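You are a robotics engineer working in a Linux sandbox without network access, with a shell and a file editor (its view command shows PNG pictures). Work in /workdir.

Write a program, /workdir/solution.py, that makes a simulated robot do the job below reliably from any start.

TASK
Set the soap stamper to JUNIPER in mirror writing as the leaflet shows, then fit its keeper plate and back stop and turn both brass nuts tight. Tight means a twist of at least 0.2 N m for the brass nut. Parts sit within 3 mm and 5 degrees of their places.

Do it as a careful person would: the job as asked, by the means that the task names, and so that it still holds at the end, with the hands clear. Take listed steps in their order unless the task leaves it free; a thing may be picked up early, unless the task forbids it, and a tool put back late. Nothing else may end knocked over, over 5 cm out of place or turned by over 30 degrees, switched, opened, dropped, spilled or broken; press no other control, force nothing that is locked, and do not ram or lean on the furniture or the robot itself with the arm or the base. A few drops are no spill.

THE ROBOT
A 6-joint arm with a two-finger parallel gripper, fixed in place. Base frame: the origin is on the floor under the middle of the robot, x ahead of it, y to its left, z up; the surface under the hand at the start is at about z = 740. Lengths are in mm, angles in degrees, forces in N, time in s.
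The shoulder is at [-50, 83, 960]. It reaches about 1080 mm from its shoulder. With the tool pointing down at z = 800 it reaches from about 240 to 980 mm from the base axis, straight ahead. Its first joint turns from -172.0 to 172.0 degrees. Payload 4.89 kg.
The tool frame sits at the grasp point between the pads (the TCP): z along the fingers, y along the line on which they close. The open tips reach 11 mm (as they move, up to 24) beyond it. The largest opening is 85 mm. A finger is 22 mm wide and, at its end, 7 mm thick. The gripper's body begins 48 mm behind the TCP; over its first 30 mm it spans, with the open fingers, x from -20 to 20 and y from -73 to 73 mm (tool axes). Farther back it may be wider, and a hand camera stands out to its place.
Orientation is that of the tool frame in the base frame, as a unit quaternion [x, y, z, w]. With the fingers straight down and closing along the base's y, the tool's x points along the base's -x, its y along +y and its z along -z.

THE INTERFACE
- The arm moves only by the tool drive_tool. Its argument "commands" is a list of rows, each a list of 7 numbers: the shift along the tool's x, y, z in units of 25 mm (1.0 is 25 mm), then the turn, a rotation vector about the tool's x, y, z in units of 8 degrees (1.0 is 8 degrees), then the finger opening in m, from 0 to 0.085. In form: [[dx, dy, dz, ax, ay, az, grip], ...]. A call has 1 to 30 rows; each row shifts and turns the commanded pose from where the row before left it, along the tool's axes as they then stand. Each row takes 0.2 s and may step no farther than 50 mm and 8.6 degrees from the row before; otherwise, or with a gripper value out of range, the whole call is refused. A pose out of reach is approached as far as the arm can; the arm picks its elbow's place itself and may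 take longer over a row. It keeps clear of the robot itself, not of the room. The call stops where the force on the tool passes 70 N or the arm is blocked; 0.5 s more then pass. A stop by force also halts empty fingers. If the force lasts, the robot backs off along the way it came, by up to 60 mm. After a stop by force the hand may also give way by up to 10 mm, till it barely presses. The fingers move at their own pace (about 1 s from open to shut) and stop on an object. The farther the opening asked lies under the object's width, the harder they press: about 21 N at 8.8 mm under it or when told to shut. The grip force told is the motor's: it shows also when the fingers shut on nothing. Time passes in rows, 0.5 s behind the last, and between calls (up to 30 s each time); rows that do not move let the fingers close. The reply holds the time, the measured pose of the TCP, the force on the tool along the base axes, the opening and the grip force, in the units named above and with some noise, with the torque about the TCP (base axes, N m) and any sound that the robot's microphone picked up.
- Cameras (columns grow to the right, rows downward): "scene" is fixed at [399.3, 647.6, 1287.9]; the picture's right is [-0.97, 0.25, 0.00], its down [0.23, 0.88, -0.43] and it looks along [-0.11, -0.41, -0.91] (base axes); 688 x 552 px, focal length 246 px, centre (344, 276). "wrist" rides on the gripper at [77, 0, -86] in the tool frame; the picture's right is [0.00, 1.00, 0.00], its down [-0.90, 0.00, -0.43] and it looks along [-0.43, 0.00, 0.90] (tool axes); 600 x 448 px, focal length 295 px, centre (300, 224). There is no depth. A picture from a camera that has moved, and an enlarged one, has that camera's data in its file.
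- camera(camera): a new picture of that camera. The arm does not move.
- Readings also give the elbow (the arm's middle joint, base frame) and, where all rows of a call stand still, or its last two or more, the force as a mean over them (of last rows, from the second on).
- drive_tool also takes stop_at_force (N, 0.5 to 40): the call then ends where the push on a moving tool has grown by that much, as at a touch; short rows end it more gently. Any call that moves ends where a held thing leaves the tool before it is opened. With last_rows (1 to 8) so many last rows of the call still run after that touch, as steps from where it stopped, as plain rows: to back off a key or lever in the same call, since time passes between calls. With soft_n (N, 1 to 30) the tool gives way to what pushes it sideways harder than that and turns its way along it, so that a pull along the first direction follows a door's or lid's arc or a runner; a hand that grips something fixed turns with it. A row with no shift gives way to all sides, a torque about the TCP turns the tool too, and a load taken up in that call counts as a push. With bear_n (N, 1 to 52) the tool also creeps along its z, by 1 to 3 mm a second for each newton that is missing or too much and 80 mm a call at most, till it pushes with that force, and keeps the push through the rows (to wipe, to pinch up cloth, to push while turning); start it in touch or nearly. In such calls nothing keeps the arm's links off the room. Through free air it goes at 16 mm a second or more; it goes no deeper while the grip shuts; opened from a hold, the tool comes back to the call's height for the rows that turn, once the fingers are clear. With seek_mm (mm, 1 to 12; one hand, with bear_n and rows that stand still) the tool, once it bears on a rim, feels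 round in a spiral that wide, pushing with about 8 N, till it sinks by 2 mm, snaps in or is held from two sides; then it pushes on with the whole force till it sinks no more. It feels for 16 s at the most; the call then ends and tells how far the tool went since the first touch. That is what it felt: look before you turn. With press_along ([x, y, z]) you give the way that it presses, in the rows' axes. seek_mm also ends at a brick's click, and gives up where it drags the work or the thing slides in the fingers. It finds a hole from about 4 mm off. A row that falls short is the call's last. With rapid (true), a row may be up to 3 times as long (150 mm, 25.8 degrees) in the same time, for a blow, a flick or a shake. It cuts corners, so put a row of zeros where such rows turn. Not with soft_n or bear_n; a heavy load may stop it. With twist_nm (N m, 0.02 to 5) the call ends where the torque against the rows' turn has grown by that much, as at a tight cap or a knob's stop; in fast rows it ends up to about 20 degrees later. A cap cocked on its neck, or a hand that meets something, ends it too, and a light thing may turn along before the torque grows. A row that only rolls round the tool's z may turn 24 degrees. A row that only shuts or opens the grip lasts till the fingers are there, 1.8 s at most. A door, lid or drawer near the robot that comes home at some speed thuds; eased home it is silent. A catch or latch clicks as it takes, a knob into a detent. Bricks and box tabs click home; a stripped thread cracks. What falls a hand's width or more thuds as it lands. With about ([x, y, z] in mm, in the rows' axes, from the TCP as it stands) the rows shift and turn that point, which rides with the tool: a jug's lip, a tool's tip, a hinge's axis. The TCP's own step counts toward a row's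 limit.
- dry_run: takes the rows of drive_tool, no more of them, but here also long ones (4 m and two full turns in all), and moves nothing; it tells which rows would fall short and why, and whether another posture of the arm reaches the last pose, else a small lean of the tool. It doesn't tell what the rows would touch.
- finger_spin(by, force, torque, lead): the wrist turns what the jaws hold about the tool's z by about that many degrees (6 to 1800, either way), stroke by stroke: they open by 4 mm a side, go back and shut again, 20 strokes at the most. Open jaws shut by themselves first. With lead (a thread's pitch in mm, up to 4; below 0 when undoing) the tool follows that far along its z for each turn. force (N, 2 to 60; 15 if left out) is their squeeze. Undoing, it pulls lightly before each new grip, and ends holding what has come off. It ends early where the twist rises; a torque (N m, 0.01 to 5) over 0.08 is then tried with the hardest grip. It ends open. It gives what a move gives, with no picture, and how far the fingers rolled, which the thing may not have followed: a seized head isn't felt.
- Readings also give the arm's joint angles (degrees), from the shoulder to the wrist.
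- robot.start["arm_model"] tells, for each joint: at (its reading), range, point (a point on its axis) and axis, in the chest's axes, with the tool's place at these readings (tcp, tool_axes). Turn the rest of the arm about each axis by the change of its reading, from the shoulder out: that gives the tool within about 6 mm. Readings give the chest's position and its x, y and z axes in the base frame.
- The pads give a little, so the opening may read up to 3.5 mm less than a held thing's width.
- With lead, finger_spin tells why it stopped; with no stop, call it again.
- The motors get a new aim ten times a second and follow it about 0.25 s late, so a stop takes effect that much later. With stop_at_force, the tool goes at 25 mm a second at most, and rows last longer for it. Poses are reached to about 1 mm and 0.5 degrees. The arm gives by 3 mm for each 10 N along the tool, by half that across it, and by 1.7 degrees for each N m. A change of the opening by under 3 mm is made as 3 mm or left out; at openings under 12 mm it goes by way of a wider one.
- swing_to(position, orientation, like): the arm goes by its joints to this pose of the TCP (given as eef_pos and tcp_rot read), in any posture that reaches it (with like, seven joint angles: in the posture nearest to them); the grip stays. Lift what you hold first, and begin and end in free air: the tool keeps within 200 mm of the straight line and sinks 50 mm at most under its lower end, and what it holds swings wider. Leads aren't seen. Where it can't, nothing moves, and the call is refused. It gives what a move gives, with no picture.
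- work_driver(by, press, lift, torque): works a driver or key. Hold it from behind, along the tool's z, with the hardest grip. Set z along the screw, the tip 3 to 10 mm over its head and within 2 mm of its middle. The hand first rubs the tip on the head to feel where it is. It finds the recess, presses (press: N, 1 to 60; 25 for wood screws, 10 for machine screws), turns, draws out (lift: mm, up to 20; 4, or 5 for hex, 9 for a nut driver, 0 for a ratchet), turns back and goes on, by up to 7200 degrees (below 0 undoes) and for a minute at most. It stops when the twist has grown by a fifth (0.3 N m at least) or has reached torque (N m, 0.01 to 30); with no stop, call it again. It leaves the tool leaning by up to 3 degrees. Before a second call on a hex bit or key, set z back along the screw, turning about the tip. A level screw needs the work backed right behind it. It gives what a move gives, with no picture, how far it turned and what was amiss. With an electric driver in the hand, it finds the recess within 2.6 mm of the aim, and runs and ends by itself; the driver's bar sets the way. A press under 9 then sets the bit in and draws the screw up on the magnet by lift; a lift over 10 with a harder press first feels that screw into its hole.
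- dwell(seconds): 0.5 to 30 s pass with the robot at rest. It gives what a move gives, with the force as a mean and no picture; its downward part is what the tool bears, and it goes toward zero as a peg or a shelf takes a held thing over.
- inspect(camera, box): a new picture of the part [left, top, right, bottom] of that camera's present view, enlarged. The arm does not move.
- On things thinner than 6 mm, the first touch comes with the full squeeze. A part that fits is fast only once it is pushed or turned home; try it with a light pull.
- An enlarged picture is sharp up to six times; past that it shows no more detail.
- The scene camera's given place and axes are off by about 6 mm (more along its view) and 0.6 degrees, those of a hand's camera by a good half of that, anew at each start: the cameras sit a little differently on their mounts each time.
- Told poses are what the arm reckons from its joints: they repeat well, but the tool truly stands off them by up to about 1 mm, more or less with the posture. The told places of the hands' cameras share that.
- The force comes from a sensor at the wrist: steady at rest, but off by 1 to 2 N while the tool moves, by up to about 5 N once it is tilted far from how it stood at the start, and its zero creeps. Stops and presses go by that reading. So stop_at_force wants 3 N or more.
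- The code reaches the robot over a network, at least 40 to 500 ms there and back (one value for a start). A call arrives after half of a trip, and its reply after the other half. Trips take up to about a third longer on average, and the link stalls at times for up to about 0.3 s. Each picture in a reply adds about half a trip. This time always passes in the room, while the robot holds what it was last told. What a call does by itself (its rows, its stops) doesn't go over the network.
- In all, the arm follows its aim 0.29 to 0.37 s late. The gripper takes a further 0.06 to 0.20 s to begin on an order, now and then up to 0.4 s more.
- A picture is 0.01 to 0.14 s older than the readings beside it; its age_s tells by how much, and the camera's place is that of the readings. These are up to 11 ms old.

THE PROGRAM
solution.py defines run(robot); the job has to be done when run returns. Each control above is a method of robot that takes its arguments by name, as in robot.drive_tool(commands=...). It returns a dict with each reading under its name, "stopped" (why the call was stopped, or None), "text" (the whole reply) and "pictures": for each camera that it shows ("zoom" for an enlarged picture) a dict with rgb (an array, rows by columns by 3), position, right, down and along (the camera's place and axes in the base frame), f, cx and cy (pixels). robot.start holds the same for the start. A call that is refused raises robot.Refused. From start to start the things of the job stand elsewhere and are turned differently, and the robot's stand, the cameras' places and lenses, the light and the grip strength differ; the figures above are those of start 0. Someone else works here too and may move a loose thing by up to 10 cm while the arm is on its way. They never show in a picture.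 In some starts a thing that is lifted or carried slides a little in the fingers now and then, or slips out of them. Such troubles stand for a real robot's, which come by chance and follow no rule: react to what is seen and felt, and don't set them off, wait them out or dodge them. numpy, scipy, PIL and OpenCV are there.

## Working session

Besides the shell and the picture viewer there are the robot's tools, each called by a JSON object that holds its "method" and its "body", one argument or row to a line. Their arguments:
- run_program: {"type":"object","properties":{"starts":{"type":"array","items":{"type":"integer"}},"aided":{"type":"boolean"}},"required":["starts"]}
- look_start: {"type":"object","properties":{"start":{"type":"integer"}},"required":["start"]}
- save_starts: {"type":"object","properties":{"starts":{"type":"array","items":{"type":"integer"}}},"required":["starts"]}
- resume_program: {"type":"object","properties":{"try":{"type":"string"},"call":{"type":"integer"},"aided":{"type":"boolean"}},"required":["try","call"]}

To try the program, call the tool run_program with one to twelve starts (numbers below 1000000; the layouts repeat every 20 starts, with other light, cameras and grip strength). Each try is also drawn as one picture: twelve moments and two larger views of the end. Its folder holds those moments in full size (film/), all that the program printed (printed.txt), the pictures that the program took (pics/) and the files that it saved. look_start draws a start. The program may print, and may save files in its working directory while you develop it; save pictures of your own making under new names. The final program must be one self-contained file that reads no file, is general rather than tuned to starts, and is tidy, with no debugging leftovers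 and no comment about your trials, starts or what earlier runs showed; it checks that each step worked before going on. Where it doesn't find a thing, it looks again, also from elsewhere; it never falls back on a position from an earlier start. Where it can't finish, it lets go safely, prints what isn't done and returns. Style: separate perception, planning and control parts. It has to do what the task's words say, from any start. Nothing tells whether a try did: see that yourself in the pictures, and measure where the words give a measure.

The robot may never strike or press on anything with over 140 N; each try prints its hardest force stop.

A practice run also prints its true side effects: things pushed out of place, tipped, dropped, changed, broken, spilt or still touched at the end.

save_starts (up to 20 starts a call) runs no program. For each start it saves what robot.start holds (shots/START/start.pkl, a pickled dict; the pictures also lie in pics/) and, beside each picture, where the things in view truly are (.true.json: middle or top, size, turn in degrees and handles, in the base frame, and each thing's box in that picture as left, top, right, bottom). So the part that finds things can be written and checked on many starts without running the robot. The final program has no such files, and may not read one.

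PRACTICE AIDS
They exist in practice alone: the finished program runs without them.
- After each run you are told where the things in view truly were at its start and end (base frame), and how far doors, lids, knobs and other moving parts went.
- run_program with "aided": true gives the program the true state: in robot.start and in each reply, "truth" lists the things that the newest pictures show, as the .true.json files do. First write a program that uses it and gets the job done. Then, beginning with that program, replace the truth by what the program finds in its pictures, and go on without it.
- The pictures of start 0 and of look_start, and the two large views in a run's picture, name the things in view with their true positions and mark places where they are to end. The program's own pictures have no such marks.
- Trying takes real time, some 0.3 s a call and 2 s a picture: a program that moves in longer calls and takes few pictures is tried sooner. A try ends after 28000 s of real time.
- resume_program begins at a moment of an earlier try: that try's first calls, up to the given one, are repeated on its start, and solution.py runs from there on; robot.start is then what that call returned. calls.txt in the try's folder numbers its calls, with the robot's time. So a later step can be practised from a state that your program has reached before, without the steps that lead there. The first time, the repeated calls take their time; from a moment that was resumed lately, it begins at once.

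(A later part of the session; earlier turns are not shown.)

{"method": "run_program", "body": {
  "starts": [60,64,67,70,72,51,53,55,57,59,45,58],
  "aided": true
}}

```text
start 60: the program ran to its end; ended at 637 s after 361 calls; force stops 0; side effects: none; picture: runs/019_start60/film.png
truly, at the start (base frame, mm): stamp bed middle [616.0, 338.0, 762.0], turned -46.0 degrees; letter j block middle [545.0, 698.0, 752.0], turned -108.0 degrees; letter u block middle [645.0, 695.0, 763.0], turned 47.0 degrees; letter n block middle [685.0, 498.0, 763.0], turned -90.0 degrees; letter i block middle [626.0, 547.0, 763.0], turned -170.0 degrees; letter p block middle [563.0, 732.0, 754.0], turned 64.0 degrees; letter e block middle [585.0, 592.0, 763.0], turned 77.0 degrees; letter r block middle [548.0, 631.0, 752.0], turned -88.0 degrees; keeper plate middle [611.0, 44.0, 764.0], turned -90.0 degrees; back stop middle [691.0, 44.0, 776.0], turned -90.0 degrees; brass nut middle [691.0, 141.0, 758.0], turned 90.0 degrees; brass nut middle [678.0, -41.0, 758.0], turned -119.0 degrees; fittings board middle [651.0, 44.0, 750.0], turned -90.0 degrees; face cloth middle [611.0, -257.0, 760.0], its own corners [[631.0, -183.0, 745.0], [555.0, -246.0, 743.0], [589.0, -400.0, 743.0], [707.0, -196.0, 745.0]], 35% lying open; soap stamper leaflet middle [865.0, 309.0, 873.0], turned -86.0 degrees
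truly, at the end (base frame, mm): stamp bed middle [616.0, 338.0, 762.0], turned -46.0 degrees; letter j block middle [645.0, 307.0, 768.0], turned -45.0 degrees; letter u block middle [635.0, 318.0, 768.0], turned -45.0 degrees; letter n block middle [414.0, 480.0, 754.0], turned 54.0 degrees; letter i block middle [626.0, 547.0, 763.0], turned -170.0 degrees; letter p block middle [563.0, 732.0, 754.0], turned 64.0 degrees; letter e block middle [585.0, 592.0, 763.0], turned 77.0 degrees; letter r block middle [548.0, 631.0, 752.0], turned -88.0 degrees; keeper plate middle [611.0, 44.0, 764.0], turned -90.0 degrees; back stop middle [691.0, 44.0, 776.0], turned -90.0 degrees; brass nut middle [691.0, 141.0, 758.0], turned 90.0 degrees; brass nut middle [678.0, -41.0, 758.0], turned -119.0 degrees; letter a block middle [615.0, 498.0, 763.0], turned -90.0 degrees; letter l block middle [615.0, 636.0, 763.0], turned -90.0 degrees; type board middle [650.0, 590.0, 744.0], turned -90.0 degrees; letter t block middle [685.0, 590.0, 763.0], turned -90.0 degrees
Not done: the block N is not in place; the block I is not in place; the block P is not in place; the block E is not in place; the block R is not in place; the keeper plate is not in place; the right nut is not in place; the left nut is not in place; the back stop is not in place; the right nut is not tight; the left nut is not tight

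start 64: the program ran to its end; ended at 746 s after 386 calls; force stops 0; side effects: none; picture: runs/019_start64/film.png
truly, at the start (base frame, mm): stamp bed middle [649.0, 209.0, 762.0], turned 179.0 degrees; letter j block middle [561.0, 476.0, 747.0], turned 21.0 degrees; letter u block middle [616.0, 619.0, 763.0], turned 139.0 degrees; letter n block middle [566.0, 513.0, 754.0], turned -166.0 degrees; letter i block middle [615.0, 540.0, 763.0], turned -90.0 degrees; letter e block middle [658.0, 629.0, 763.0], turned 99.0 degrees; letter r block middle [615.0, 494.0, 763.0], turned -90.0 degrees; keeper plate middle [615.0, 15.0, 764.0], turned -93.0 degrees; back stop middle [695.0, 12.0, 776.0], turned -93.0 degrees; brass nut middle [671.0, 107.0, 758.0], turned 64.0 degrees; brass nut middle [694.0, -125.0, 753.0], turned -180.0 degrees; fittings board middle [655.0, 14.0, 750.0], turned -93.0 degrees; letter a block middle [615.0, 448.0, 763.0], turned -90.0 degrees; soap stamper leaflet middle [901.0, 336.0, 873.0], turned -92.0 degrees
truly, at the end (base frame, mm): stamp bed middle [649.0, 209.0, 762.0], turned 179.0 degrees; letter j block middle [606.0, 209.0, 768.0], turned 180.0 degrees; letter u block middle [620.0, 209.0, 768.0], turned 179.0 degrees; letter n block middle [461.0, 480.0, 754.0], turned -130.0 degrees; letter i block middle [615.0, 540.0, 763.0], turned -90.0 degrees; letter p block middle [390.0, 625.0, 747.0], turned 64.0 degrees; letter e block middle [658.0, 629.0, 763.0], turned 99.0 degrees; letter r block middle [615.0, 494.0, 763.0], turned -90.0 degrees; keeper plate middle [615.0, 15.0, 764.0], turned -93.0 degrees; back stop middle [695.0, 12.0, 776.0], turned -93.0 degrees; brass nut middle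 [671.0, 107.0, 758.0], turned 64.0 degrees; brass nut middle [694.0, -125.0, 753.0], turned -180.0 degrees; letter a block middle [615.0, 448.0, 763.0], turned -90.0 degrees; letter l block middle [615.0, 586.0, 763.0], turned -90.0 degrees; type board middle [650.0, 540.0, 744.0], turned -90.0 degrees; letter t block middle [685.0, 540.0, 763.0], turned -90.0 degrees
Not done: the block N is not in place; the block I is not in place; the block P is not in place; the block E is not in place; the block R is not in place; the keeper plate is not in place; the right nut is not in place; the left nut is not in place; the back stop is not in place; the right nut is not tight; the left nut is not tight

start 67: the program ran to its end; ended at 611 s after 284 calls; force stops 0; side effects: none; picture: runs/019_start67/film.png
truly, at the start (base frame, mm): stamp bed middle [703.0, 212.0, 762.0], turned 108.0 degrees; letter j block middle [705.0, 525.0, 763.0], turned -117.0 degrees; letter u block middle [615.0, 520.0, 754.0], turned -69.0 degrees; letter n block middle [749.0, 532.0, 763.0], turned -28.0 degrees; letter i block middle [716.0, 415.0, 763.0], turned 34.0 degrees; letter p block middle [682.0, 431.0, 763.0], turned -5.0 degrees; letter e block middle [637.0, 454.0, 763.0], turned -53.0 degrees; letter r block middle [686.0, 633.0, 754.0], turned -160.0 degrees; keeper plate middle [660.0, -50.0, 764.0], turned -90.0 degrees; back stop middle [709.0, -42.0, 774.0], turned -90.0 degrees; brass nut middle [740.0, 47.0, 758.0], turned 90.0 degrees; brass nut middle [641.0, -190.0, 749.0], turned -94.0 degrees
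truly, at the end (base frame, mm): stamp bed middle [703.0, 212.0, 762.0], turned 108.0 degrees; letter j block middle [691.0, 252.0, 768.0], turned 109.0 degrees; letter u block middle [485.0, 527.0, 754.0], turned -129.0 degrees; letter n block middle [749.0, 532.0, 763.0], turned -28.0 degrees; letter i block middle [716.0, 415.0, 763.0], turned 34.0 degrees; letter p block middle [682.0, 431.0, 763.0], turned -5.0 degrees; letter e block middle [637.0, 454.0, 763.0], turned -53.0 degrees; brass nut middle [740.0, 47.0, 758.0], turned 90.0 degrees; letter l block middle [665.0, 536.0, 763.0], turned -90.0 degrees; letter a block middle [665.0, 398.0, 763.0], turned -90.0 degrees; type board middle [700.0, 490.0, 744.0], turned -90.0 degrees; letter t block middle [735.0, 490.0, 763.0], turned -90.0 degrees
Not done: the block U is not in place; the block N is not in place; the block I is not in place; the block P is not in place; the block E is not in place; the block R is not in place; the keeper plate is not in place; the right nut is not in place; the left nut is not in place; the back stop is not in place; the right nut is not tight; the left nut is not tight

start 70: the program ran to its end; ended at 701 s after 404 calls; force stops 0; side effects: none; picture: runs/019_start70/film.png
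truly, at the start (base frame, mm): stamp bed middle [603.0, 226.0, 762.0], turned -82.0 degrees; letter j block middle [650.0, 632.0, 747.0], turned -116.0 degrees; letter u block middle [766.0, 633.0, 747.0], turned 147.0 degrees; letter n block middle [743.0, 452.0, 763.0], turned 91.0 degrees; letter i block middle [602.0, 396.0, 752.0], turned 106.0 degrees; letter p block middle [637.0, 574.0, 763.0], turned 107.0 degrees; letter e block middle [741.0, 521.0, 763.0], turned 98.0 degrees; letter r block middle [611.0, 477.0, 754.0], turned -91.0 degrees; keeper plate middle [660.0, -50.0, 764.0], turned -90.0 degrees; back stop middle [705.0, -33.0, 763.0], turned 90.0 degrees; brass nut middle [740.0, 47.0, 758.0], turned 90.0 degrees; brass nut middle [709.0, -192.0, 749.0], turned 90.0 degrees; letter a block middle [665.0, 398.0, 763.0], turned -90.0 degrees; letter l block middle [665.0, 536.0, 763.0], turned -90.0 degrees; type board middle [700.0, 490.0, 744.0], turned -90.0 degrees
truly, at the end (base frame, mm): stamp bed middle [603.0, 226.0, 762.0], turned -82.0 degrees; letter j block middle [610.0, 184.0, 768.0], turned -81.0 degrees; letter u block middle [608.0, 198.0, 768.0], turned -81.0 degrees; letter n block middle [606.0, 212.0, 768.0], turned -82.0 degrees; letter i block middle [461.0, 455.0, 754.0], turned -131.0 degrees; letter p block middle [637.0, 574.0, 763.0], turned 107.0 degrees; letter e block middle [741.0, 521.0, 763.0], turned 98.0 degrees; letter r block middle [611.0, 477.0, 754.0], turned -91.0 degrees; keeper plate middle [660.0, -50.0, 764.0], turned -90.0 degrees; back stop middle [705.0, -33.0, 763.0], turned 90.0 degrees; brass nut middle [740.0, 47.0, 758.0], turned 90.0 degrees; letter a block middle [665.0, 398.0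, 763.0], turned -90.0 degrees; letter l block middle [665.0, 536.0, 763.0], turned -90.0 degrees; type board middle [700.0, 490.0, 744.0], turned -90.0 degrees; letter t block middle [735.0, 490.0, 763.0], turned -90.0 degrees
Mishap: the block slipped from the fingers
Not done: the block I is not in place; the block P is not in place; the block E is not in place; the block R is not in place; the keeper plate is not in place; the right nut is not in place; the left nut is not in place; the back stop is not in place; the right nut is not tight; the left nut is not tight

start 72: the program ran to its end; ended at 731 s after 436 calls; force stops 0; side effects: none; picture: runs/019_start72/film.png
truly, at the start (base frame, mm): stamp bed middle [603.0, 279.0, 762.0], turned -14.0 degrees; letter j block middle [607.0, 554.0, 747.0], turned -123.0 degrees; letter u block middle [716.0, 736.0, 747.0], turned -132.0 degrees; letter n block middle [735.0, 498.0, 763.0], turned -90.0 degrees; letter i block middle [730.0, 674.0, 763.0], turned -114.0 degrees; letter p block middle [611.0, 720.0, 754.0], turned -50.0 degrees; letter e block middle [688.0, 574.0, 763.0], turned -83.0 degrees; letter r block middle [674.0, 671.0, 763.0], turned -16.0 degrees; keeper plate middle [660.0, 50.0, 764.0], turned -90.0 degrees; back stop middle [751.0, -25.0, 756.0], turned -178.0 degrees; brass nut middle [739.0, 132.0, 758.0], turned 46.0 degrees; brass nut middle [750.0, -97.0, 753.0], turned 7.0 degrees; letter a block middle [665.0, 498.0, 763.0], turned -90.0 degrees; letter l block middle [665.0, 636.0, 763.0], turned -90.0 degrees; type board middle [700.0, 590.0, 744.0], turned -90.0 degrees
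truly, at the end (base frame, mm): stamp bed middle [603.0, 279.0, 762.0], turned -14.0 degrees; letter j block middle [645.0, 268.0, 768.0], turned -14.0 degrees; letter u block middle [631.0, 272.0, 768.0], turned -14.0 degrees; letter n block middle [617.0, 275.0, 768.0], turned 166.0 degrees; letter i block middle [603.0, 278.0, 768.0], turned 167.0 degrees; letter p block middle [486.0, 576.0, 754.0], turned -126.0 degrees; letter e block middle [688.0, 574.0, 763.0], turned -83.0 degrees; keeper plate middle [660.0, 50.0, 764.0], turned -90.0 degrees; back stop middle [751.0, -25.0, 756.0], turned -178.0 degrees; brass nut middle [739.0, 132.0, 758.0], turned 46.0 degrees; brass nut middle [750.0, -97.0, 753.0], turned 7.0 degrees; letter l block middle [665.0, 636.0, 763.0], turned -90.0 degrees; letter a block middle [665.0, 498.0, 763.0], turned -90.0 degrees; type board middle [700.0, 590.0, 744.0], turned -90.0 degrees; letter t block middle [735.0, 590.0, 763.0], turned -90.0 degrees
Not done: the block P is not in place; the block E is not in place; the block R is not in place; the keeper plate is not in place; the right nut is not in place; the left nut is not in place; the back stop is not in place; the right nut is not tight; the left nut is not tight

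start 51: the program ran to its end; ended at 572 s after 347 calls; force stops 0; side effects: none; picture: runs/019_start51/film.png
truly, at the start (base frame, mm): stamp bed middle [624.0, 164.0, 762.0], turned -40.0 degrees; letter j block middle [691.0, 522.0, 763.0], turned -141.0 degrees; letter u block middle [735.0, 580.0, 754.0], turned 5.0 degrees; letter n block middle [722.0, 466.0, 763.0], turned -85.0 degrees; letter i block middle [641.0, 375.0, 763.0], turned 72.0 degrees; letter p block middle [637.0, 538.0, 763.0], turned 33.0 degrees; letter e block middle [599.0, 469.0, 752.0], turned 69.0 degrees; letter r block middle [695.0, 368.0, 763.0], turned -47.0 degrees; keeper plate middle [660.0, -100.0, 764.0], turned -90.0 degrees; back stop middle [740.0, -100.0, 776.0], turned -90.0 degrees; brass nut middle [717.0, 6.0, 758.0], turned 99.0 degrees; brass nut middle [743.0, -241.0, 749.0], turned -87.0 degrees; letter a block middle [671.0, 334.0, 763.0], turned -87.0 degrees; letter l block middle [665.0, 472.0, 763.0], turned -87.0 degrees
truly, at the end (base frame, mm): stamp bed middle [624.0, 164.0, 762.0], turned -40.0 degrees; letter j block middle [657.0, 137.0, 768.0], turned -40.0 degrees; letter u block middle [646.0, 146.0, 768.0], turned -40.0 degrees; letter n block middle [635.0, 154.0, 768.0], turned 140.0 degrees; letter i block middle [624.0, 165.0, 768.0], turned 140.0 degrees; letter p block middle [486.0, 577.0, 754.0], turned 54.0 degrees; letter e block middle [599.0, 469.0, 752.0], turned 69.0 degrees; letter r block middle [695.0, 368.0, 763.0], turned -47.0 degrees; keeper plate middle [660.0, -100.0, 764.0], turned -90.0 degrees; back stop middle [740.0, -100.0, 776.0], turned -90.0 degrees; brass nut middle [717.0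, 6.0, 758.0], turned 99.0 degrees; brass nut middle [743.0, -241.0, 749.0], turned -87.0 degrees; letter l block middle [665.0, 472.0, 763.0], turned -87.0 degrees; type board middle [702.0, 427.0, 744.0], turned -87.0 degrees; letter t block middle [737.0, 429.0, 763.0], turned -87.0 degrees; letter a block middle [671.0, 334.0, 763.0], turned -87.0 degrees
Mishap: the block P slipped from the fingers
Not done: the block P is not in place; the block E is not in place; the block R is not in place; the keeper plate is not in place; the right nut is not in place; the left nut is not in place; the back stop is not in place; the right nut is not tight; the left nut is not tight

start 53: the program ran to its end; ended at 748 s after 368 calls; force stops 1, the hardest at 70 N; side effects: none; picture: runs/019_start53/film.png
truly, at the start (base frame, mm): stamp bed middle [539.0, 354.0, 762.0], turned -28.0 degrees; letter j block middle [639.0, 685.0, 763.0], turned -50.0 degrees; letter u block middle [574.0, 732.0, 747.0], turned 2.0 degrees; letter n block middle [513.0, 620.0, 754.0], turned -165.0 degrees; letter i block middle [592.0, 593.0, 763.0], turned -62.0 degrees; letter p block middle [537.0, 737.0, 747.0], turned -156.0 degrees; letter e block middle [635.0, 544.0, 763.0], turned -90.0 degrees; letter r block middle [608.0, 507.0, 763.0], turned 2.0 degrees; keeper plate middle [556.0, 46.0, 764.0], turned -94.0 degrees; back stop middle [635.0, 40.0, 776.0], turned -94.0 degrees; brass nut middle [642.0, 137.0, 758.0], turned 86.0 degrees; brass nut middle [638.0, -77.0, 758.0], turned 39.0 degrees; fittings board middle [596.0, 43.0, 750.0], turned -94.0 degrees; face cloth middle [561.0, -257.0, 760.0], its own corners [[580.0, -184.0,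 745.0], [505.0, -246.0, 743.0], [539.0, -401.0, 743.0], [657.0, -196.0, 745.0]], 35% lying open
truly, at the end (base frame, mm): stamp bed middle [539.0, 354.0, 762.0], turned -28.0 degrees; letter j block middle [577.0, 335.0, 768.0], turned -29.0 degrees; letter u block middle [564.0, 341.0, 768.0], turned -29.0 degrees; letter n block middle [389.0, 600.0, 754.0], turned -119.0 degrees; letter i block middle [592.0, 593.0, 763.0], turned -62.0 degrees; letter p block middle [537.0, 737.0, 747.0], turned -156.0 degrees; letter e block middle [635.0, 544.0, 763.0], turned -90.0 degrees; letter r block middle [608.0, 507.0, 763.0], turned 2.0 degrees; keeper plate middle [556.0, 46.0, 764.0], turned -94.0 degrees; back stop middle [635.0, 40.0, 776.0], turned -94.0 degrees; brass nut middle [642.0, 137.0, 758.0], turned 86.0 degrees; brass nut middle [638.0, -77.0, 758.0], turned 39.0 degrees; letter l block middle [565.0, 636.0, 763.0], turned -90.0 degrees; letter a block middle [565.0, 498.0, 763.0], turned -90.0 degrees; type board middle [600.0, 590.0, 744.0], turned -90.0 degrees; letter t block middle [635.0, 590.0, 763.0], turned -90.0 degrees
Mishap: the block slipped from the fingers
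Mishap: the block N slipped from the fingers
Mishap: the block N slipped from the fingers
Mishap: the block N slipped from the fingers
Not done: the block N is not in place; the block I is not in place; the block P is not in place; the block E is not in place; the block R is not in place; the keeper plate is not in place; the right nut is not in place; the left nut is not in place; the back stop is not in place; the right nut is not tight; the left nut is not tight

start 55: the program ran to its end; ended at 610 s after 339 calls; force stops 0; side effects: none; picture: runs/019_start55/film.png
truly, at the start (base frame, mm): stamp bed middle [566.0, 132.0, 762.0], turned 161.0 degrees; letter j block middle [625.0, 388.0, 763.0], turned 89.0 degrees; letter u block middle [538.0, 534.0, 763.0], turned -148.0 degrees; letter n block middle [494.0, 414.0, 752.0], turned 102.0 degrees; letter i block middle [616.0, 519.0, 763.0], turned 121.0 degrees; letter p block middle [574.0, 583.0, 754.0], turned -18.0 degrees; letter e block middle [592.0, 454.0, 763.0], turned -116.0 degrees; letter r block middle [511.0, 481.0, 747.0], turned 55.0 degrees; keeper plate middle [560.0, -108.0, 764.0], turned -91.0 degrees; back stop middle [640.0, -108.0, 776.0], turned -91.0 degrees; brass nut middle [645.0, -27.0, 758.0], turned -61.0 degrees; brass nut middle [640.0, -205.0, 758.0], turned 89.0 degrees; letter l block middle [565.0, 486.0, 763.0], turned -90.0 degrees; letter a block middle [565.0, 348.0, 763.0], turned -90.0 degrees; type board middle [600.0, 440.0, 744.0], turned -90.0 degrees
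truly, at the end (base frame, mm): stamp bed middle [566.0, 132.0, 762.0], turned 161.0 degrees; letter j block middle [525.0, 145.0, 768.0], turned 161.0 degrees; letter u block middle [539.0, 141.0, 768.0], turned 161.0 degrees; letter n block middle [552.0, 136.0, 768.0], turned 162.0 degrees; letter i block middle [391.0, 577.0, 754.0], turned 60.0 degrees; letter p block middle [574.0, 583.0, 754.0], turned -18.0 degrees; letter e block middle [592.0, 454.0, 763.0], turned -116.0 degrees; letter r block middle [511.0, 481.0, 747.0], turned 55.0 degrees; keeper plate middle [560.0, -108.0, 764.0], turned -91.0 degrees; back stop middle [640.0, -108.0, 776.0], turned -91.0 degrees; brass nut middle [645.0, -27.0, 758.0], turned -61.0 degrees; brass nut middle [640.0, -205.0, 758.0], turned 89.0 degrees; letter l block middle [565.0, 486.0, 763.0], turned -90.0 degrees; type board middle [600.0, 440.0, 744.0], turned -90.0 degrees; letter t block middle [635.0, 440.0, 763.0], turned -90.0 degrees; letter a block middle [565.0, 348.0, 763.0], turned -90.0 degrees
Not done: the block I is not in place; the block P is not in place; the block E is not in place; the block R is not in place; the keeper plate is not in place; the right nut is not in place; the left nut is not in place; the back stop is not in place; the right nut is not tight; the left nut is not tight

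start 57: the program ran to its end; ended at 766 s after 411 calls; force stops 0; side effects: none; picture: runs/019_start57/film.png
truly, at the start (base frame, mm): stamp bed middle [671.0, 178.0, 762.0], turned 71.0 degrees; letter j block middle [698.0, 484.0, 763.0], turned -180.0 degrees; letter u block middle [568.0, 561.0, 754.0], turned -58.0 degrees; letter n block middle [621.0, 471.0, 754.0], turned -170.0 degrees; letter i block middle [737.0, 587.0, 747.0], turned 15.0 degrees; letter p block middle [620.0, 379.0, 754.0], turned -177.0 degrees; letter e block middle [743.0, 493.0, 763.0], turned -127.0 degrees; letter r block middle [684.0, 586.0, 747.0], turned 92.0 degrees; keeper plate middle [659.0, -91.0, 764.0], turned -87.0 degrees; back stop middle [739.0, -88.0, 776.0], turned -87.0 degrees; brass nut middle [678.0, -240.0, 749.0], turned -89.0 degrees; brass nut middle [744.0, -184.0, 758.0], turned 93.0 degrees; letter l block middle [665.0, 486.0, 763.0], turned -90.0 degrees; letter a block middle [665.0, 348.0, 763.0], turned -90.0 degrees; type board middle [700.0, 440.0, 744.0], turned -90.0 degrees; letter t block middle [735.0, 440.0, 763.0], turned -90.0 degrees
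truly, at the end (base frame, mm): stamp bed middle [671.0, 178.0, 762.0], turned 71.0 degrees; letter n block middle [675.0, 192.0, 768.0], turned 71.0 degrees; letter i block middle [671.0, 178.0, 768.0], turned 71.0 degrees; letter p block middle [486.0, 359.0, 754.0], turned 40.0 degrees; letter e block middle [743.0, 493.0, 763.0], turned -127.0 degrees; letter r block middle [486.0, 551.0, 747.0], turned 50.0 degrees; keeper plate middle [659.0, -91.0, 764.0], turned -87.0 degrees; back stop middle [739.0, -88.0, 776.0], turned -87.0 degrees; brass nut middle [678.0, -240.0, 749.0], turned -89.0 degrees; brass nut middle [744.0, -184.0, 758.0], turned 93.0 degrees; letter a block middle [665.0, 348.0, 763.0], turned -90.0 degrees; letter l block middle [665.0, 486.0, 763.0], turned -90.0 degrees; type board middle [700.0, 440.0, 744.0], turned -90.0 degrees; letter t block middle [735.0, 440.0, 763.0], turned -90.0 degrees
Not done: the block P is not in place; the block E is not in place; the block R is not in place; the keeper plate is not in place; the right nut is not in place; the left nut is not in place; the back stop is not in place; the right nut is not tight; the left nut is not tight

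start 59: the program ran to its end; ended at 943 s after 398 calls; force stops 0; side effects: none; picture: runs/019_start59/film.png
truly, at the start (base frame, mm): stamp bed middle [646.0, 256.0, 762.0], turned 177.0 degrees; letter j block middle [614.0, 404.0, 754.0], turned -99.0 degrees; letter u block middle [692.0, 440.0, 763.0], turned 64.0 degrees; letter n block middle [685.0, 500.0, 763.0], turned 72.0 degrees; letter i block middle [612.0, 526.0, 754.0], turned -34.0 degrees; letter p block middle [657.0, 644.0, 752.0], turned 176.0 degrees; letter e block middle [731.0, 410.0, 763.0], turned -160.0 degrees; letter r block middle [733.0, 456.0, 763.0], turned 167.0 degrees; keeper plate middle [658.0, -75.0, 764.0], turned -90.0 degrees; back stop middle [738.0, -74.0, 776.0], turned -90.0 degrees; brass nut middle [714.0, 8.0, 758.0], turned -127.0 degrees; brass nut middle [744.0, -157.0, 758.0], turned -133.0 degrees; fittings board middle [698.0, -75.0, 750.0], turned -90.0 degrees; face cloth middle [661.0, -357.0, 760.0], its own corners [[681.0, -283.0, 745.0], [605.0, -346.0, 743.0], [639.0, -500.0, 743.0], [757.0, -296.0, 745.0]], 35% lying open
truly, at the end (base frame, mm): stamp bed middle [646.0, 256.0, 762.0], turned 177.0 degrees; letter j block middle [603.0, 258.0, 768.0], turned 177.0 degrees; letter u block middle [617.0, 258.0, 768.0], turned 177.0 degrees; letter n block middle [631.0, 257.0, 768.0], turned -3.0 degrees; letter i block middle [645.0, 256.0, 768.0], turned -3.0 degrees; letter p block middle [659.0, 256.0, 768.0], turned 177.0 degrees; letter e block middle [674.0, 255.0, 768.0], turned 177.0 degrees; letter r block middle [689.0, 254.0, 768.0], turned 177.0 degrees; keeper plate middle [645.0, 256.0, 771.0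], turned -3.0 degrees; back stop middle [644.0, 220.0, 769.0], turned -3.0 degrees; brass nut middle [566.0, 260.0, 783.0], turned -69.0 degrees; brass nut middle [726.0, 252.0, 783.0], turned -72.0 degrees; letter a block middle [675.0, 400.0, 763.0], turned -90.0 degrees
Mishap: the block P slipped from the fingers
Mishap: the block P slipped from the fingers
The stamper is set and its nuts are tight.

start 45: the program ran to its end; ended at 544 s after 328 calls; force stops 0; side effects: none; picture: runs/019_start45/film.png
truly, at the start (base frame, mm): stamp bed middle [573.0, 153.0, 762.0], turned -143.0 degrees; letter j block middle [659.0, 373.0, 763.0], turned -99.0 degrees; letter u block middle [660.0, 546.0, 763.0], turned -59.0 degrees; letter n block middle [671.0, 339.0, 763.0], turned -88.0 degrees; letter i block middle [646.0, 429.0, 763.0], turned 21.0 degrees; letter p block middle [564.0, 491.0, 747.0], turned 172.0 degrees; letter e block middle [768.0, 514.0, 754.0], turned 76.0 degrees; letter r block middle [560.0, 366.0, 747.0], turned 153.0 degrees; keeper plate middle [600.0, -105.0, 764.0], turned -101.0 degrees; back stop middle [679.0, -120.0, 776.0], turned -101.0 degrees; brass nut middle [697.0, -25.0, 758.0], turned 79.0 degrees; brass nut middle [637.0, -209.0, 758.0], turned -155.0 degrees; fittings board middle [639.0, -113.0, 750.0], turned -101.0 degrees; face cloth middle [611.0, -407.0, 760.0], its own corners [[631.0, -333.0, 745.0], [555.0, -396.0, 743.0], [589.0, -550.0, 743.0], [707.0, -346.0, 745.0]], 35% lying open
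truly, at the end (base frame, mm): stamp bed middle [573.0, 153.0, 762.0], turned -143.0 degrees; letter j block middle [539.0, 127.0, 768.0], turned -143.0 degrees; letter u block middle [550.0, 135.0, 768.0], turned -143.0 degrees; letter n block middle [562.0, 144.0, 768.0], turned 36.0 degrees; letter i block middle [414.0, 431.0, 754.0], turned 51.0 degrees; letter p block middle [564.0, 491.0, 747.0], turned 172.0 degrees; letter e block middle [768.0, 514.0, 754.0], turned 76.0 degrees; letter r block middle [560.0, 366.0, 747.0], turned 153.0 degrees; keeper plate middle [600.0, -105.0, 764.0], turned -101.0 degrees; back stop middle [679.0, -120.0, 776.0], turned -101.0 degrees; brass nut middle [697.0, -25.0, 758.0], turned 79.0 degrees; brass nut middle [637.0, -209.0, 758.0], turned -155.0 degrees; letter l block middle [615.0, 486.0, 763.0], turned -90.0 degrees; letter a block middle [615.0, 348.0, 763.0], turned -90.0 degrees; type board middle [650.0, 440.0, 744.0], turned -90.0 degrees; letter t block middle [685.0, 440.0, 763.0], turned -90.0 degrees
Not done: the block I is not in place; the block P is not in place; the block E is not in place; the block R is not in place; the keeper plate is not in place; the right nut is not in place; the left nut is not in place; the back stop is not in place; the right nut is not tight; the left nut is not tight

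start 58: the program ran to its end; ended at 486 s after 316 calls; force stops 0; side effects: none; picture: runs/019_start58/film.png
truly, at the start (base frame, mm): stamp bed middle [621.0, 224.0, 762.0], turned 121.0 degrees; letter j block middle [696.0, 597.0, 763.0], turned 92.0 degrees; letter u block middle [653.0, 604.0, 763.0], turned -124.0 degrees; letter n block middle [658.0, 387.0, 763.0], turned -145.0 degrees; letter i block middle [606.0, 666.0, 754.0], turned -75.0 degrees; letter p block middle [565.0, 445.0, 754.0], turned 17.0 degrees; letter e block middle [685.0, 444.0, 763.0], turned -90.0 degrees; letter r block middle [685.0, 550.0, 763.0], turned -16.0 degrees; keeper plate middle [610.0, -50.0, 764.0], turned -90.0 degrees; back stop middle [690.0, -50.0, 776.0], turned -90.0 degrees; brass nut middle [626.0, -191.0, 749.0], turned -63.0 degrees; brass nut middle [699.0, 31.0, 758.0], turned -99.0 degrees; letter a block middle [615.0, 398.0, 763.0], turned -90.0 degrees; fittings board middle [650.0, -50.0, 750.0], turned -90.0 degrees; soap stamper leaflet middle [879.0, 247.0, 873.0], turned -98.0 degrees
truly, at the end (base frame, mm): stamp bed middle [621.0, 224.0, 762.0], turned 121.0 degrees; letter j block middle [599.0, 260.0, 768.0], turned 121.0 degrees; letter u block middle [607.0, 248.0, 768.0], turned 120.0 degrees; letter n block middle [614.0, 236.0, 768.0], turned 121.0 degrees; letter i block middle [438.0, 600.0, 754.0], turned -122.0 degrees; letter p block middle [565.0, 445.0, 754.0], turned 17.0 degrees; letter e block middle [685.0, 444.0, 763.0], turned -90.0 degrees; letter r block middle [685.0, 550.0, 763.0], turned -16.0 degrees; keeper plate middle [610.0, -50.0, 764.0], turned -90.0 degrees; back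 stop middle [690.0, -50.0, 776.0], turned -90.0 degrees; brass nut middle [626.0, -191.0, 749.0], turned -63.0 degrees; brass nut middle [699.0, 31.0, 758.0], turned -99.0 degrees; letter l block middle [615.0, 536.0, 763.0], turned -90.0 degrees; type board middle [650.0, 490.0, 744.0], turned -90.0 degrees; letter a block middle [615.0, 398.0, 763.0], turned -90.0 degrees; letter t block middle [685.0, 490.0, 763.0], turned -90.0 degrees
Mishap: the block I is not where it was
Not done: the block I is not in place; the block P is not in place; the block E is not in place; the block R is not in place; the keeper plate is not in place; the right nut is not in place; the left nut is not in place; the back stop is not in place; the right nut is not tight; the left nut is not tight
```

```bash
cd /workdir; cat src/40_planning.py
```

```text
# =============================================================================
# Planning
# =============================================================================

DOWN = pose(axes=np.diag([-1.0, 1.0, -1.0]))        # fingers down, the camera on the robot's side
HOVER = 55.0            # so far back from a grasp, the camera looks straight at the thing
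CARRYING_HEIGHT = 43.0  # of a thing's underside over the table
STRAY = 1.1             # of the fingertips from the line along which they are to come down
TIP_CLEARANCE = 1.8     # of the fingertips over the surface that a thing rests on


class Kinematics:
    """The arm's six joints, from the model that the robot gives."""

    def __init__(self, start):
        model = start["arm_model"]
        chest = pose(start["chest position"], np.transpose(start["chest axes"]))
        self.moving = [low < high for low, high in model["range"]]
        self.rest, limits, points, axes = (np.array(model[key], float)[self.moving] for key in ("at", "range", "point", "axis"))
        self.points, self.axes = apply(chest, points), unit(axes @ chest[:3, :3].T)
        self.tool = chest @ pose(model["tcp"], np.transpose(model["tool_axes"]))
        self.low, self.high = limits[:, 0] + 3, limits[:, 1] - 3
        self.low[2], self.low[4], self.high[4] = 15, 20, 160        # away from a straight elbow or wrist

    def chain(self, joints):
        """The tool's pose, and each joint's point and axis."""
        T, points, axes = np.eye(4), [], []
        for point, axis, change in zip(self.points, self.axes, joints - self.rest):
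            points.append(apply(T, point))
            axes.append(T[:3, :3] @ axis)
            T = T @ turn(axis, change, point)
        return T @ self.tool, np.array(points), np.array(axes)

    def solve(self, goal, seed=None, slack=0.0):
        """Joint angles for a tool pose in the arm's usual posture, or None where there are none."""
        if seed is None:
            joints = self.rest.copy()
            joints[0] += heading(goal[:3, 3] - self.points[0]) - heading(self.tool[:3, 3] - self.points[0])
            R = self.chain(joints)[0][:3, :3].T @ goal[:3, :3]
            joints[5] += math.degrees(math.atan2(R[1, 0] - R[0, 1], R[0, 0] + R[1, 1]))
        else:
            joints = seed.copy()
        for _ in range(25):
            T, points, axes = self.chain(joints)
            error = np.r_[goal[:3, 3] - T[:3, 3], 200 * rotvec_of(goal[:3, :3] @ T[:3, :3].T)]
            if np.linalg.norm(error) < 0.5:
                if seed is None:
                    joints[5] = (joints[5] + 180) % 360 - 180
                return joints if ((joints > self.low - slack) & (joints < self.high + slack)).all() else None
            J = np.c_[np.cross(axes, T[:3, 3] - points), 200 * axes].T
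            step = np.degrees(np.linalg.solve(J.T @ J + 25 * np.eye(6), J.T @ error))
            joints += step / max(1.0, np.abs(step).max() / 20)
        return None

    def spheres(self, joints):
        """Centres and radii of spheres that cover the forearm and the wrist."""
        T, points, _ = self.chain(joints)
        bends = [*points[2:5], apply(T, (0, 0, -242))]
        links = np.vstack([np.linspace(a, b, count) for a, b, count in zip(bends, bends[1:], (6, 3, 3))])
        body = apply(T, [(0, 0, z) for z in (-115, -145, -185)])
        return np.vstack([links, body]), np.r_[np.full(len(links), 72.0), 46.0, 48.0, 52.0]


@functools.lru_cache(maxsize=None)
def hand_points(opening):
    """Points all over the gripper, and the room that each wants; the fingertips want some only sideways."""
    points, room = [], []
    for k, box in enumerate(hand_boxes(opening)):
        spacing, margin = (3.8, 0.0) if k < 4 else (9.0, 4.0) if k < 8 else (12.0, 6.0)
        ranges = np.reshape(box, (3, 2)) + (0 if margin else np.outer((1, 1, 0), (-STRAY, STRAY)))
        grid = np.array(list(itertools.product(*(np.linspace(a, b, math.ceil((b - a) / spacing) + 1) for a, b in ranges))))
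        points.append(grid[np.isclose(grid[:, :, None], ranges).any((1, 2))])
        room.append(np.full(len(points[-1]), margin))
    return np.vstack(points), np.concatenate(room)


class Grasp:
    """A way to hold a thing: the tool's pose in the thing's frame, and the width between the pads."""

    def __init__(self, tool, width, drawback=0.0):
        self.tool, self.width, self.drawback = tool, width, drawback
        self.opening = width + 16       # before the fingers shut


def grasp_at(tip, approach, closing, width, drawback=0.0):
    axes = np.column_stack([np.cross(closing, approach), closing, approach])
    return Grasp(pose(np.asarray(tip, float) - fingertip(width) * approach, axes), width, drawback)


def twins(thing, T):
    """The poses in which a thing would look and work just as in pose T."""
    if thing.kind is NUT:
        if abs(T[2, 2]) < 0.9:
            return [T @ turn(Z, heading(np.cross(T[2, :3], Z)))]
        return [T @ turn(Z, a) for a in range(0, 180, 15)]
    if thing.kind is BLOCK and thing.letter not in tuple(SAME_UPSIDE_DOWN):
        return [T]
    return [T, T @ turn(Z, 180)]


def fitting_grasps(kind):
    """The grasps with which a kind of part can be put in its place."""
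    if kind is BLOCK:       # by the neck, with the pads clear of the block before it; best seen from that side
        return [grasp_at((-4.8, 0, SHOULDER_TOP + 2), -Z, way * Y, NECK_DEPTH, 0.2 * (1 + way)) for way in (-1, 1)]
    if kind is PLATE:       # by its long edges, with the tips just above its underside
        return [grasp_at((0, 0, 1.0), -Z, way * Y, PLATE_WIDTH) for way in (-1, 1)]
    if kind is NUT:         # by the head, with the tips above the letters once it is down
        return [grasp_at((0, 0, COLLAR_TOP + up), -Z, way * Y, NUT_WIDTH, up / 10) for up in (1, 3.5) for way in (-1, 1)]
    return [grasp_at((0, 0, 34 + 11 * abs(math.sin(math.radians(slant)))), turn(Y, slant)[:3, :3] @ -Z, way * Y,
                     STOP_THICKNESS, abs(slant) / 50)       # by its faces, above the plate; slanting where it stands on end
            for slant in (0, 15, -15, 28, -28, 38, -38) for way in (-1, 1)]


# The pairs of opposite faces by which a thing can be moved: the axis through
# them, their distance and the part of the plane midway that the pads should cover.
FACES = {
    BLOCK: [(Y, BLOCK_DEPTH, (-7, 7, 0, 0, 0, SHOULDER_TOP)), (X, BLOCK_WIDTH, (0, 0, -9, 9, 0, NECK_TOP)),
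            (Z, BLOCK_TOP, (-5, 5, -7, 7, 13.5, 13.5)), (Y, NECK_DEPTH, (-7, 7, 0, 0, SHOULDER_TOP + 3, NECK_TOP))],
    NUT: [(X, NUT_WIDTH, (0, 0, -4, 4, COLLAR_TOP, NUT_TOP)), (Z, NUT_TOP, (-7, 7, -7, 7, 9.5, 9.5))],
    STOP: [(Y, STOP_THICKNESS, (-12, 12, 0, 0, 20, 40)),
           *((Z, STOP_TOP - PEG_LENGTH, (x - 12, x + 12, -7, 7, 30, 30)) for x in (0, 12, -12))],
    PLATE: [(Y, PLATE_WIDTH, (-11, 11, 0, 0, 0, PLATE_THICKNESS))],
}
# The directions of a thing that may be set upwards, with the number of turns that it then still needs.
STANCES = {
    BLOCK: [(Z, 0), (X, 1), (-X, 1), (Y, 1), (-Y, 1), (-Z, 2)],
    NUT: [(Z, 0), (Y, 1), (-Y, 1), (-Z, 2)],
    STOP: [(Z, 0.8), (X, 1), (-X, 1), (Y, 2), (-Y, 2)],
    PLATE: [(Z, 0)],
}


def face_grasps(kind, face, approach, closing, ups, firmness):
    """Grasps on a face with the tips off the ground whichever of `ups` is up, the firmest first.

    They cover at least `firmness` times as much of the face as the best of them.
    """
    _, width, box = face
    samples = np.array(list(itertools.product(*(np.linspace(a, b, 9 if b > a else 1) for a, b in np.reshape(box, (3, 2))))))
    across, tips = np.cross(closing, approach), []
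    for offset in (0, 2, -2, 4, -4, 7, -7, 10, -10):
        start = samples.mean(0) + offset * across
        heights = [start @ up - 11 * abs(across @ up) - (kind.corners @ up).min() - TIP_CLEARANCE for up in ups]
        deepest = min(9.0, *(height / -(approach @ up) for height, up in zip(heights, ups)))
        for short in (0, 3, 6, 8.5):
            tip = start + (deepest - short) * approach
            covered = np.mean((np.abs((samples - tip) @ across) <= 11) & ((samples - tip) @ approach <= 0))
            tips.append((covered - (abs(offset) + short) / 200, tip))
    tips.sort(key=lambda item: -item[0])
    return [grasp_at(tip, approach, closing, width) for covered, tip in tips if covered > max(0.18, firmness * tips[0][0])]


def lean_cost(approach, closing, up):
    """How awkward a leaning hand is; with the camera on its low side it cannot lean as far."""
    lean = angle_between(-approach, up)
    limit = 68 if np.cross(closing, approach) @ up > 0 else 42
    return (lean / limit) ** 2 if lean <= limit else math.inf


def slants(kind, axis, up, below):
    """The ways to turn a thing about the axis on which the fingers shut, so that fewer than `below` turns are left.

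    Each is a cost, the approach and closing directions, the direction that ends upwards and the turns left.
    """
    if abs(axis @ up) > 0.6:
        return
    for angle, side, (new_up, turns) in itertools.product(range(-66, 67, 6), (1, -1), STANCES[kind]):
        if turns < below and abs(new_up @ axis) < 0.1:
            approach = turn(axis, angle)[:3, :3] @ -unit(up - (up @ axis) * axis)
            cost = 3 * turns + 1.2 * lean_cost(approach, side * axis, up) + lean_cost(approach, side * axis, new_up)
            if cost < math.inf:
                yield cost, approach, side * axis, new_up, turns


class Planner:
    """Chooses grasps, viewpoints and paths that keep the arm clear of what is known."""

    def __init__(self, world, kinematics, mount):
        self.world, self.kinematics, self.mount = world, kinematics, mount

    def room(self, points, margins, but=()):
        """The least distance of points from the table and the things on it, less the points' margins."""
        least = (points[:, 2] - margins).min() - self.world.table
        for thing in self.world.things:
            near = np.linalg.norm(points - thing.middle, axis=1) - margins < thing.kind.radius + 25
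            if thing not in but and near.any():
                least = min(least, (thing.kind.distance(apply(inverse(thing.pose), points[near])) - margins[near]).min())
        return least

    def clearance(self, tool, opening, joints=None, but=(), load=None):
        """The room round the hand, with what it holds (shape, pose in the hand) and, given the joints, the arm."""
        points, margins = hand_points(round(opening))
        parts = [(apply(tool, points), margins)]
        if load:
            parts.append((apply(tool @ load[1], load[0].points), np.zeros(len(load[0].points))))
        if joints is not None:
            parts.append(self.kinematics.spheres(joints))
        return self.room(*(np.concatenate(column) for column in zip(*parts)), but)

    def allows(self, tool, opening, room=0.5, but=()):
        """Whether the arm reaches a pose and has room there."""
        if self.clearance(tool, opening, but=but) < room:
            return False
        joints = self.kinematics.solve(tool)
        return joints is not None and self.room(*self.kinematics.spheres(joints), but) >= room

    def can_grasp(self, T, grasp, thing):
        """Whether the hand can come down on a thing at pose T and shut; the grasp's opening is set to suit."""
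        tool = T @ grasp.tool
        if thing.kind.distance(apply(grasp.tool, hand_points(round(grasp.width + 5))[0])).min() < 0.8:
            return False        # a finger would land on another part of it
        if not (self.allows(tool, grasp.width, 0.3, [thing]) and self.allows(tool @ shift(z=-HOVER), grasp.width + 16, 5, [thing])):
            return False
        for play in (16, 11, 7):
            grasp.opening = grasp.width + play
            if all(self.clearance(tool @ shift(z=-back), grasp.opening, but=[thing]) >= 0.3 for back in (0, 8, 18, 32)):
                return True
        return False

    def fitting(self, thing, start, seat):
        """A twin of a thing's pose and a grasp with which it can be taken from there and put on a seat."""
        options, seat = [], self.world.bed.pose @ seat.pose
        for T in twins(thing, start):
            for grasp in fitting_grasps(thing.kind):
                lean = lean_cost(*(T @ grasp.tool)[:3, [2, 1]].T, Z)
                if lean < math.inf and abs((T @ grasp.tool)[2, 1]) < 0.5:
                    backward = (T @ grasp.tool)[0, 0] + (seat @ grasp.tool)[0, 0] * (thing.kind is not NUT)
                    options.append((grasp.drawback + lean + 0.05 * backward, T, grasp))
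        for _, T, grasp in sorted(options, key=lambda option: option[0]):
            tool = seat @ grasp.tool
            if thing.kind is not NUT and not all(self.allows(lifted(tool, up), grasp.width, -1, [thing]) for up in (0, HOVER)):
                continue
            if self.can_grasp(T, grasp, thing):
                return T, grasp
        return None

    def free_sites(self, moved):
        """Open places on the mat for a thing that is moved, the most open and nearest first."""
        table_map = self.world.map
        places = table_map.points[::6, ::6][table_map.inland[::6, ::6] > 45]
        points = np.c_[places, np.full(len(places), self.world.table + 5)]
        free = np.full(len(points), 130.0)
        for thing in self.world.things:
            if thing is not moved:
                free = np.minimum(free, thing.kind.distance(apply(inverse(thing.pose), points)))
        reach = np.linalg.norm(places - self.kinematics.points[0, :2], axis=1)
        cost = np.linalg.norm(places - moved.middle[:2], axis=1) - 3 * free + 2 * np.maximum(np.abs(reach - 560) - 150, 0)
        sites = []
        for i in np.argsort(cost):
            if free[i] > moved.kind.radius + 22 and all(np.linalg.norm(places[i] - site) > 70 for site in sites):
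                sites.append(places[i])
        return sites[:10]

    def placings(self, thing, grasp, up):
        """Poses on the open mat in which a thing can be set down with its direction `up` upwards."""
        level = swing(up, Z) if up[2] > -0.99 else turn(X, 180)
        level = lifted(level, self.world.table - thing.kind.lowest(level))
        tool, middle = level @ grasp.tool, apply(level, thing.kind.middle)
        points, margins = hand_points(round(grasp.width))
        spare = (apply(tool, points)[:, 2] - margins).min() - self.world.table - 0.1
        for site in self.free_sites(thing) if spare > -1.5 else ():
            outward = heading(site - self.kinematics.points[0, :2])
            for aside in (0, 45, -45, 90, -90, 135, -135, 180):
                spin = turn(Z, outward + 180 + aside - heading(tool[:3, 0] * np.sign(tool[2, 0] + 0.1)), middle)
                T = shift(*(site - middle[:2])) @ spin @ level
                there = T @ grasp.tool
                if (self.allows(there, grasp.width, min(0.3, spare), [thing]) and
                        all(self.allows(step, grasp.width + 16, 1, [thing]) for step in (there @ shift(z=-HOVER), lifted(there, 40)))):
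                    yield T

    def turning(self, thing, start, below=math.inf):
        """A way to bring a thing at a pose nearer to standing upright in the open, with fewer than `below` turns left.

        It is a twin pose, a grasp and a pose on the mat from which the rest can be done; None if there is none.
        """
        options = []
        for T in twins(thing, start)[:None if thing.kind is NUT else 1]:
            for rank, face in enumerate(FACES[thing.kind]):
                options += [(cost + 0.1 * rank, T, face, *rest) for cost, *rest in slants(thing.kind, face[0], T[2, :3], below)]
        options.sort(key=lambda option: option[0])
        for firmness, (_, T, face, approach, closing, up, turns) in itertools.product((0.75, 0), options):
            grasps = face_grasps(thing.kind, face, approach, closing, [T[2, :3], up], firmness)
            if not grasps or self.kinematics.solve(T @ grasps[0].tool) is None:
                continue
            grasp = next((grasp for grasp in grasps if self.can_grasp(T, grasp, thing)), None)
            for goal in itertools.islice(self.placings(thing, grasp, up), 8) if grasp else ():
                on_end = thing.kind is STOP and turns == 1      # a slanting grasp takes it to its seat from there
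                if turns < 1 or (self.fitting(thing, goal, STOP_SEAT) if on_end else self.turning(thing, goal, turns)):
                    return T, grasp, goal
        return None

    def obstacle(self, thing):
        """A loose part of the job without which there would be room to move a thing; None if there is none."""
        others = [other for other in self.world.things if other is not thing and other.kind in (BLOCK, NUT, STOP) and
                  not other.seat and other.letter in (None, *WORD) and np.linalg.norm(other.middle - thing.middle) < 120]
        removed, plan = [], None
        for other in sorted(others, key=lambda other: np.linalg.norm(other.middle - thing.middle)):
            if not plan:
                self.world.forget(other)
                removed.append(other)
                plan = self.turning(thing, thing.pose)
        self.world.things += removed
        return next((other for other in reversed(removed) if plan and self.turning(other, other.pose)), None)

    def burdens(self, thing):
        """The small things that lean on a thing or lie over it."""
        return [other for other in self.world.things
                if other is not thing and other.kind in (BLOCK, NUT, STOP) and not other.seat and other.tilt > 3 and
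                any(thing.kind.distance(apply(inverse(lifted(thing.pose, up)), apply(other.pose, other.kind.points))).min() < 1
                    for up in range(2, 40, 4))]

    def viewpoint(self, point, distance, azimuths, leans=(0,)):
        """A tool pose whose camera looks at a point, from the first of the azimuths that will do."""
        for azimuth, lean in itertools.product(azimuths, leans):
            tool = turn(Z, azimuth - 180) @ turn(Y, -lean) @ DOWN
            tool[:3, 3] = point - apply(tool @ self.mount.true, (0, 0, distance))
            if self.allows(tool, 85, 15):
                return tool
        return None

    def traverse(self, start, goal, joints, opening, load, but):
        """Poses along a straight line on which the wrist turns the way that its joints allow; None if blocked."""
        first, last = self.kinematics.solve(start, joints, slack=3), self.kinematics.solve(goal)
        if first is None or last is None:
            return None
        count = math.ceil(max(gap_between(start, goal)[0] / 30, np.abs(last - first)[3:].max() / 7.5, 1))
        path, axis = [], self.kinematics.points[0]
        for share in np.arange(1, count + 1) / count:
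            joints = first + share * (last - first)
            T, position = self.kinematics.chain(joints)[0], start[:3, 3] + share * (goal[:3, 3] - start[:3, 3])
            T = turn(Z, heading(position - axis) - heading(T[:3, 3] - axis)) @ T
            T = goal if share == 1 else pose(position, T[:3, :3])
            joints = self.kinematics.solve(T, joints, slack=2.5)
            if joints is None or self.clearance(T, opening, joints, but, load) < (12 if share < 1 else 2):
                return None
            path.append(T)
        return path

    def route(self, start, joints, goal, opening, load=None, but=()):
        """Legs that lead up, across and down to a pose, as low as there is room for; None if there is no way."""
        joints = np.array(joints)[self.kinematics.moving]
        inward = (start[:3, 3] + goal[:3, 3]) / 2
        inward[0] = min(inward[0], 480)
        lowest = 0.0
        if load and gap_between(start, goal)[0] > 30:       # carry it over any block that may have been missed
            lowest = max(T[2, 3] + self.world.table + CARRYING_HEIGHT - load[0].lowest(T @ load[1]) for T in (start, goal))
        for detour, rise in itertools.product((False, True), (0, 15, 30, 50, 80, 130, 200)):
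            height = max(min(start[2, 3], goal[2, 3]), lowest) + rise
            a, b = (lifted(T, max(0, height - T[2, 3])) for T in (start, goal))
            if self.clearance(a, opening, but=but, load=load) < 6:
                continue
            stops = [a, pose((*inward[:2], max(a[2, 3], b[2, 3])), DOWN[:3, :3]), b] if detour else [a, b]
            legs = [self.traverse(p, q, self.kinematics.solve(p) if k else joints, opening, load, but)
                    for k, (p, q) in enumerate(zip(stops, stops[1:]))]
            if all(legs):
                return [[a]] * int(a[2, 3] > start[2, 3]) + legs + [[goal]] * int(b[2, 3] > goal[2, 3])
        return None
```

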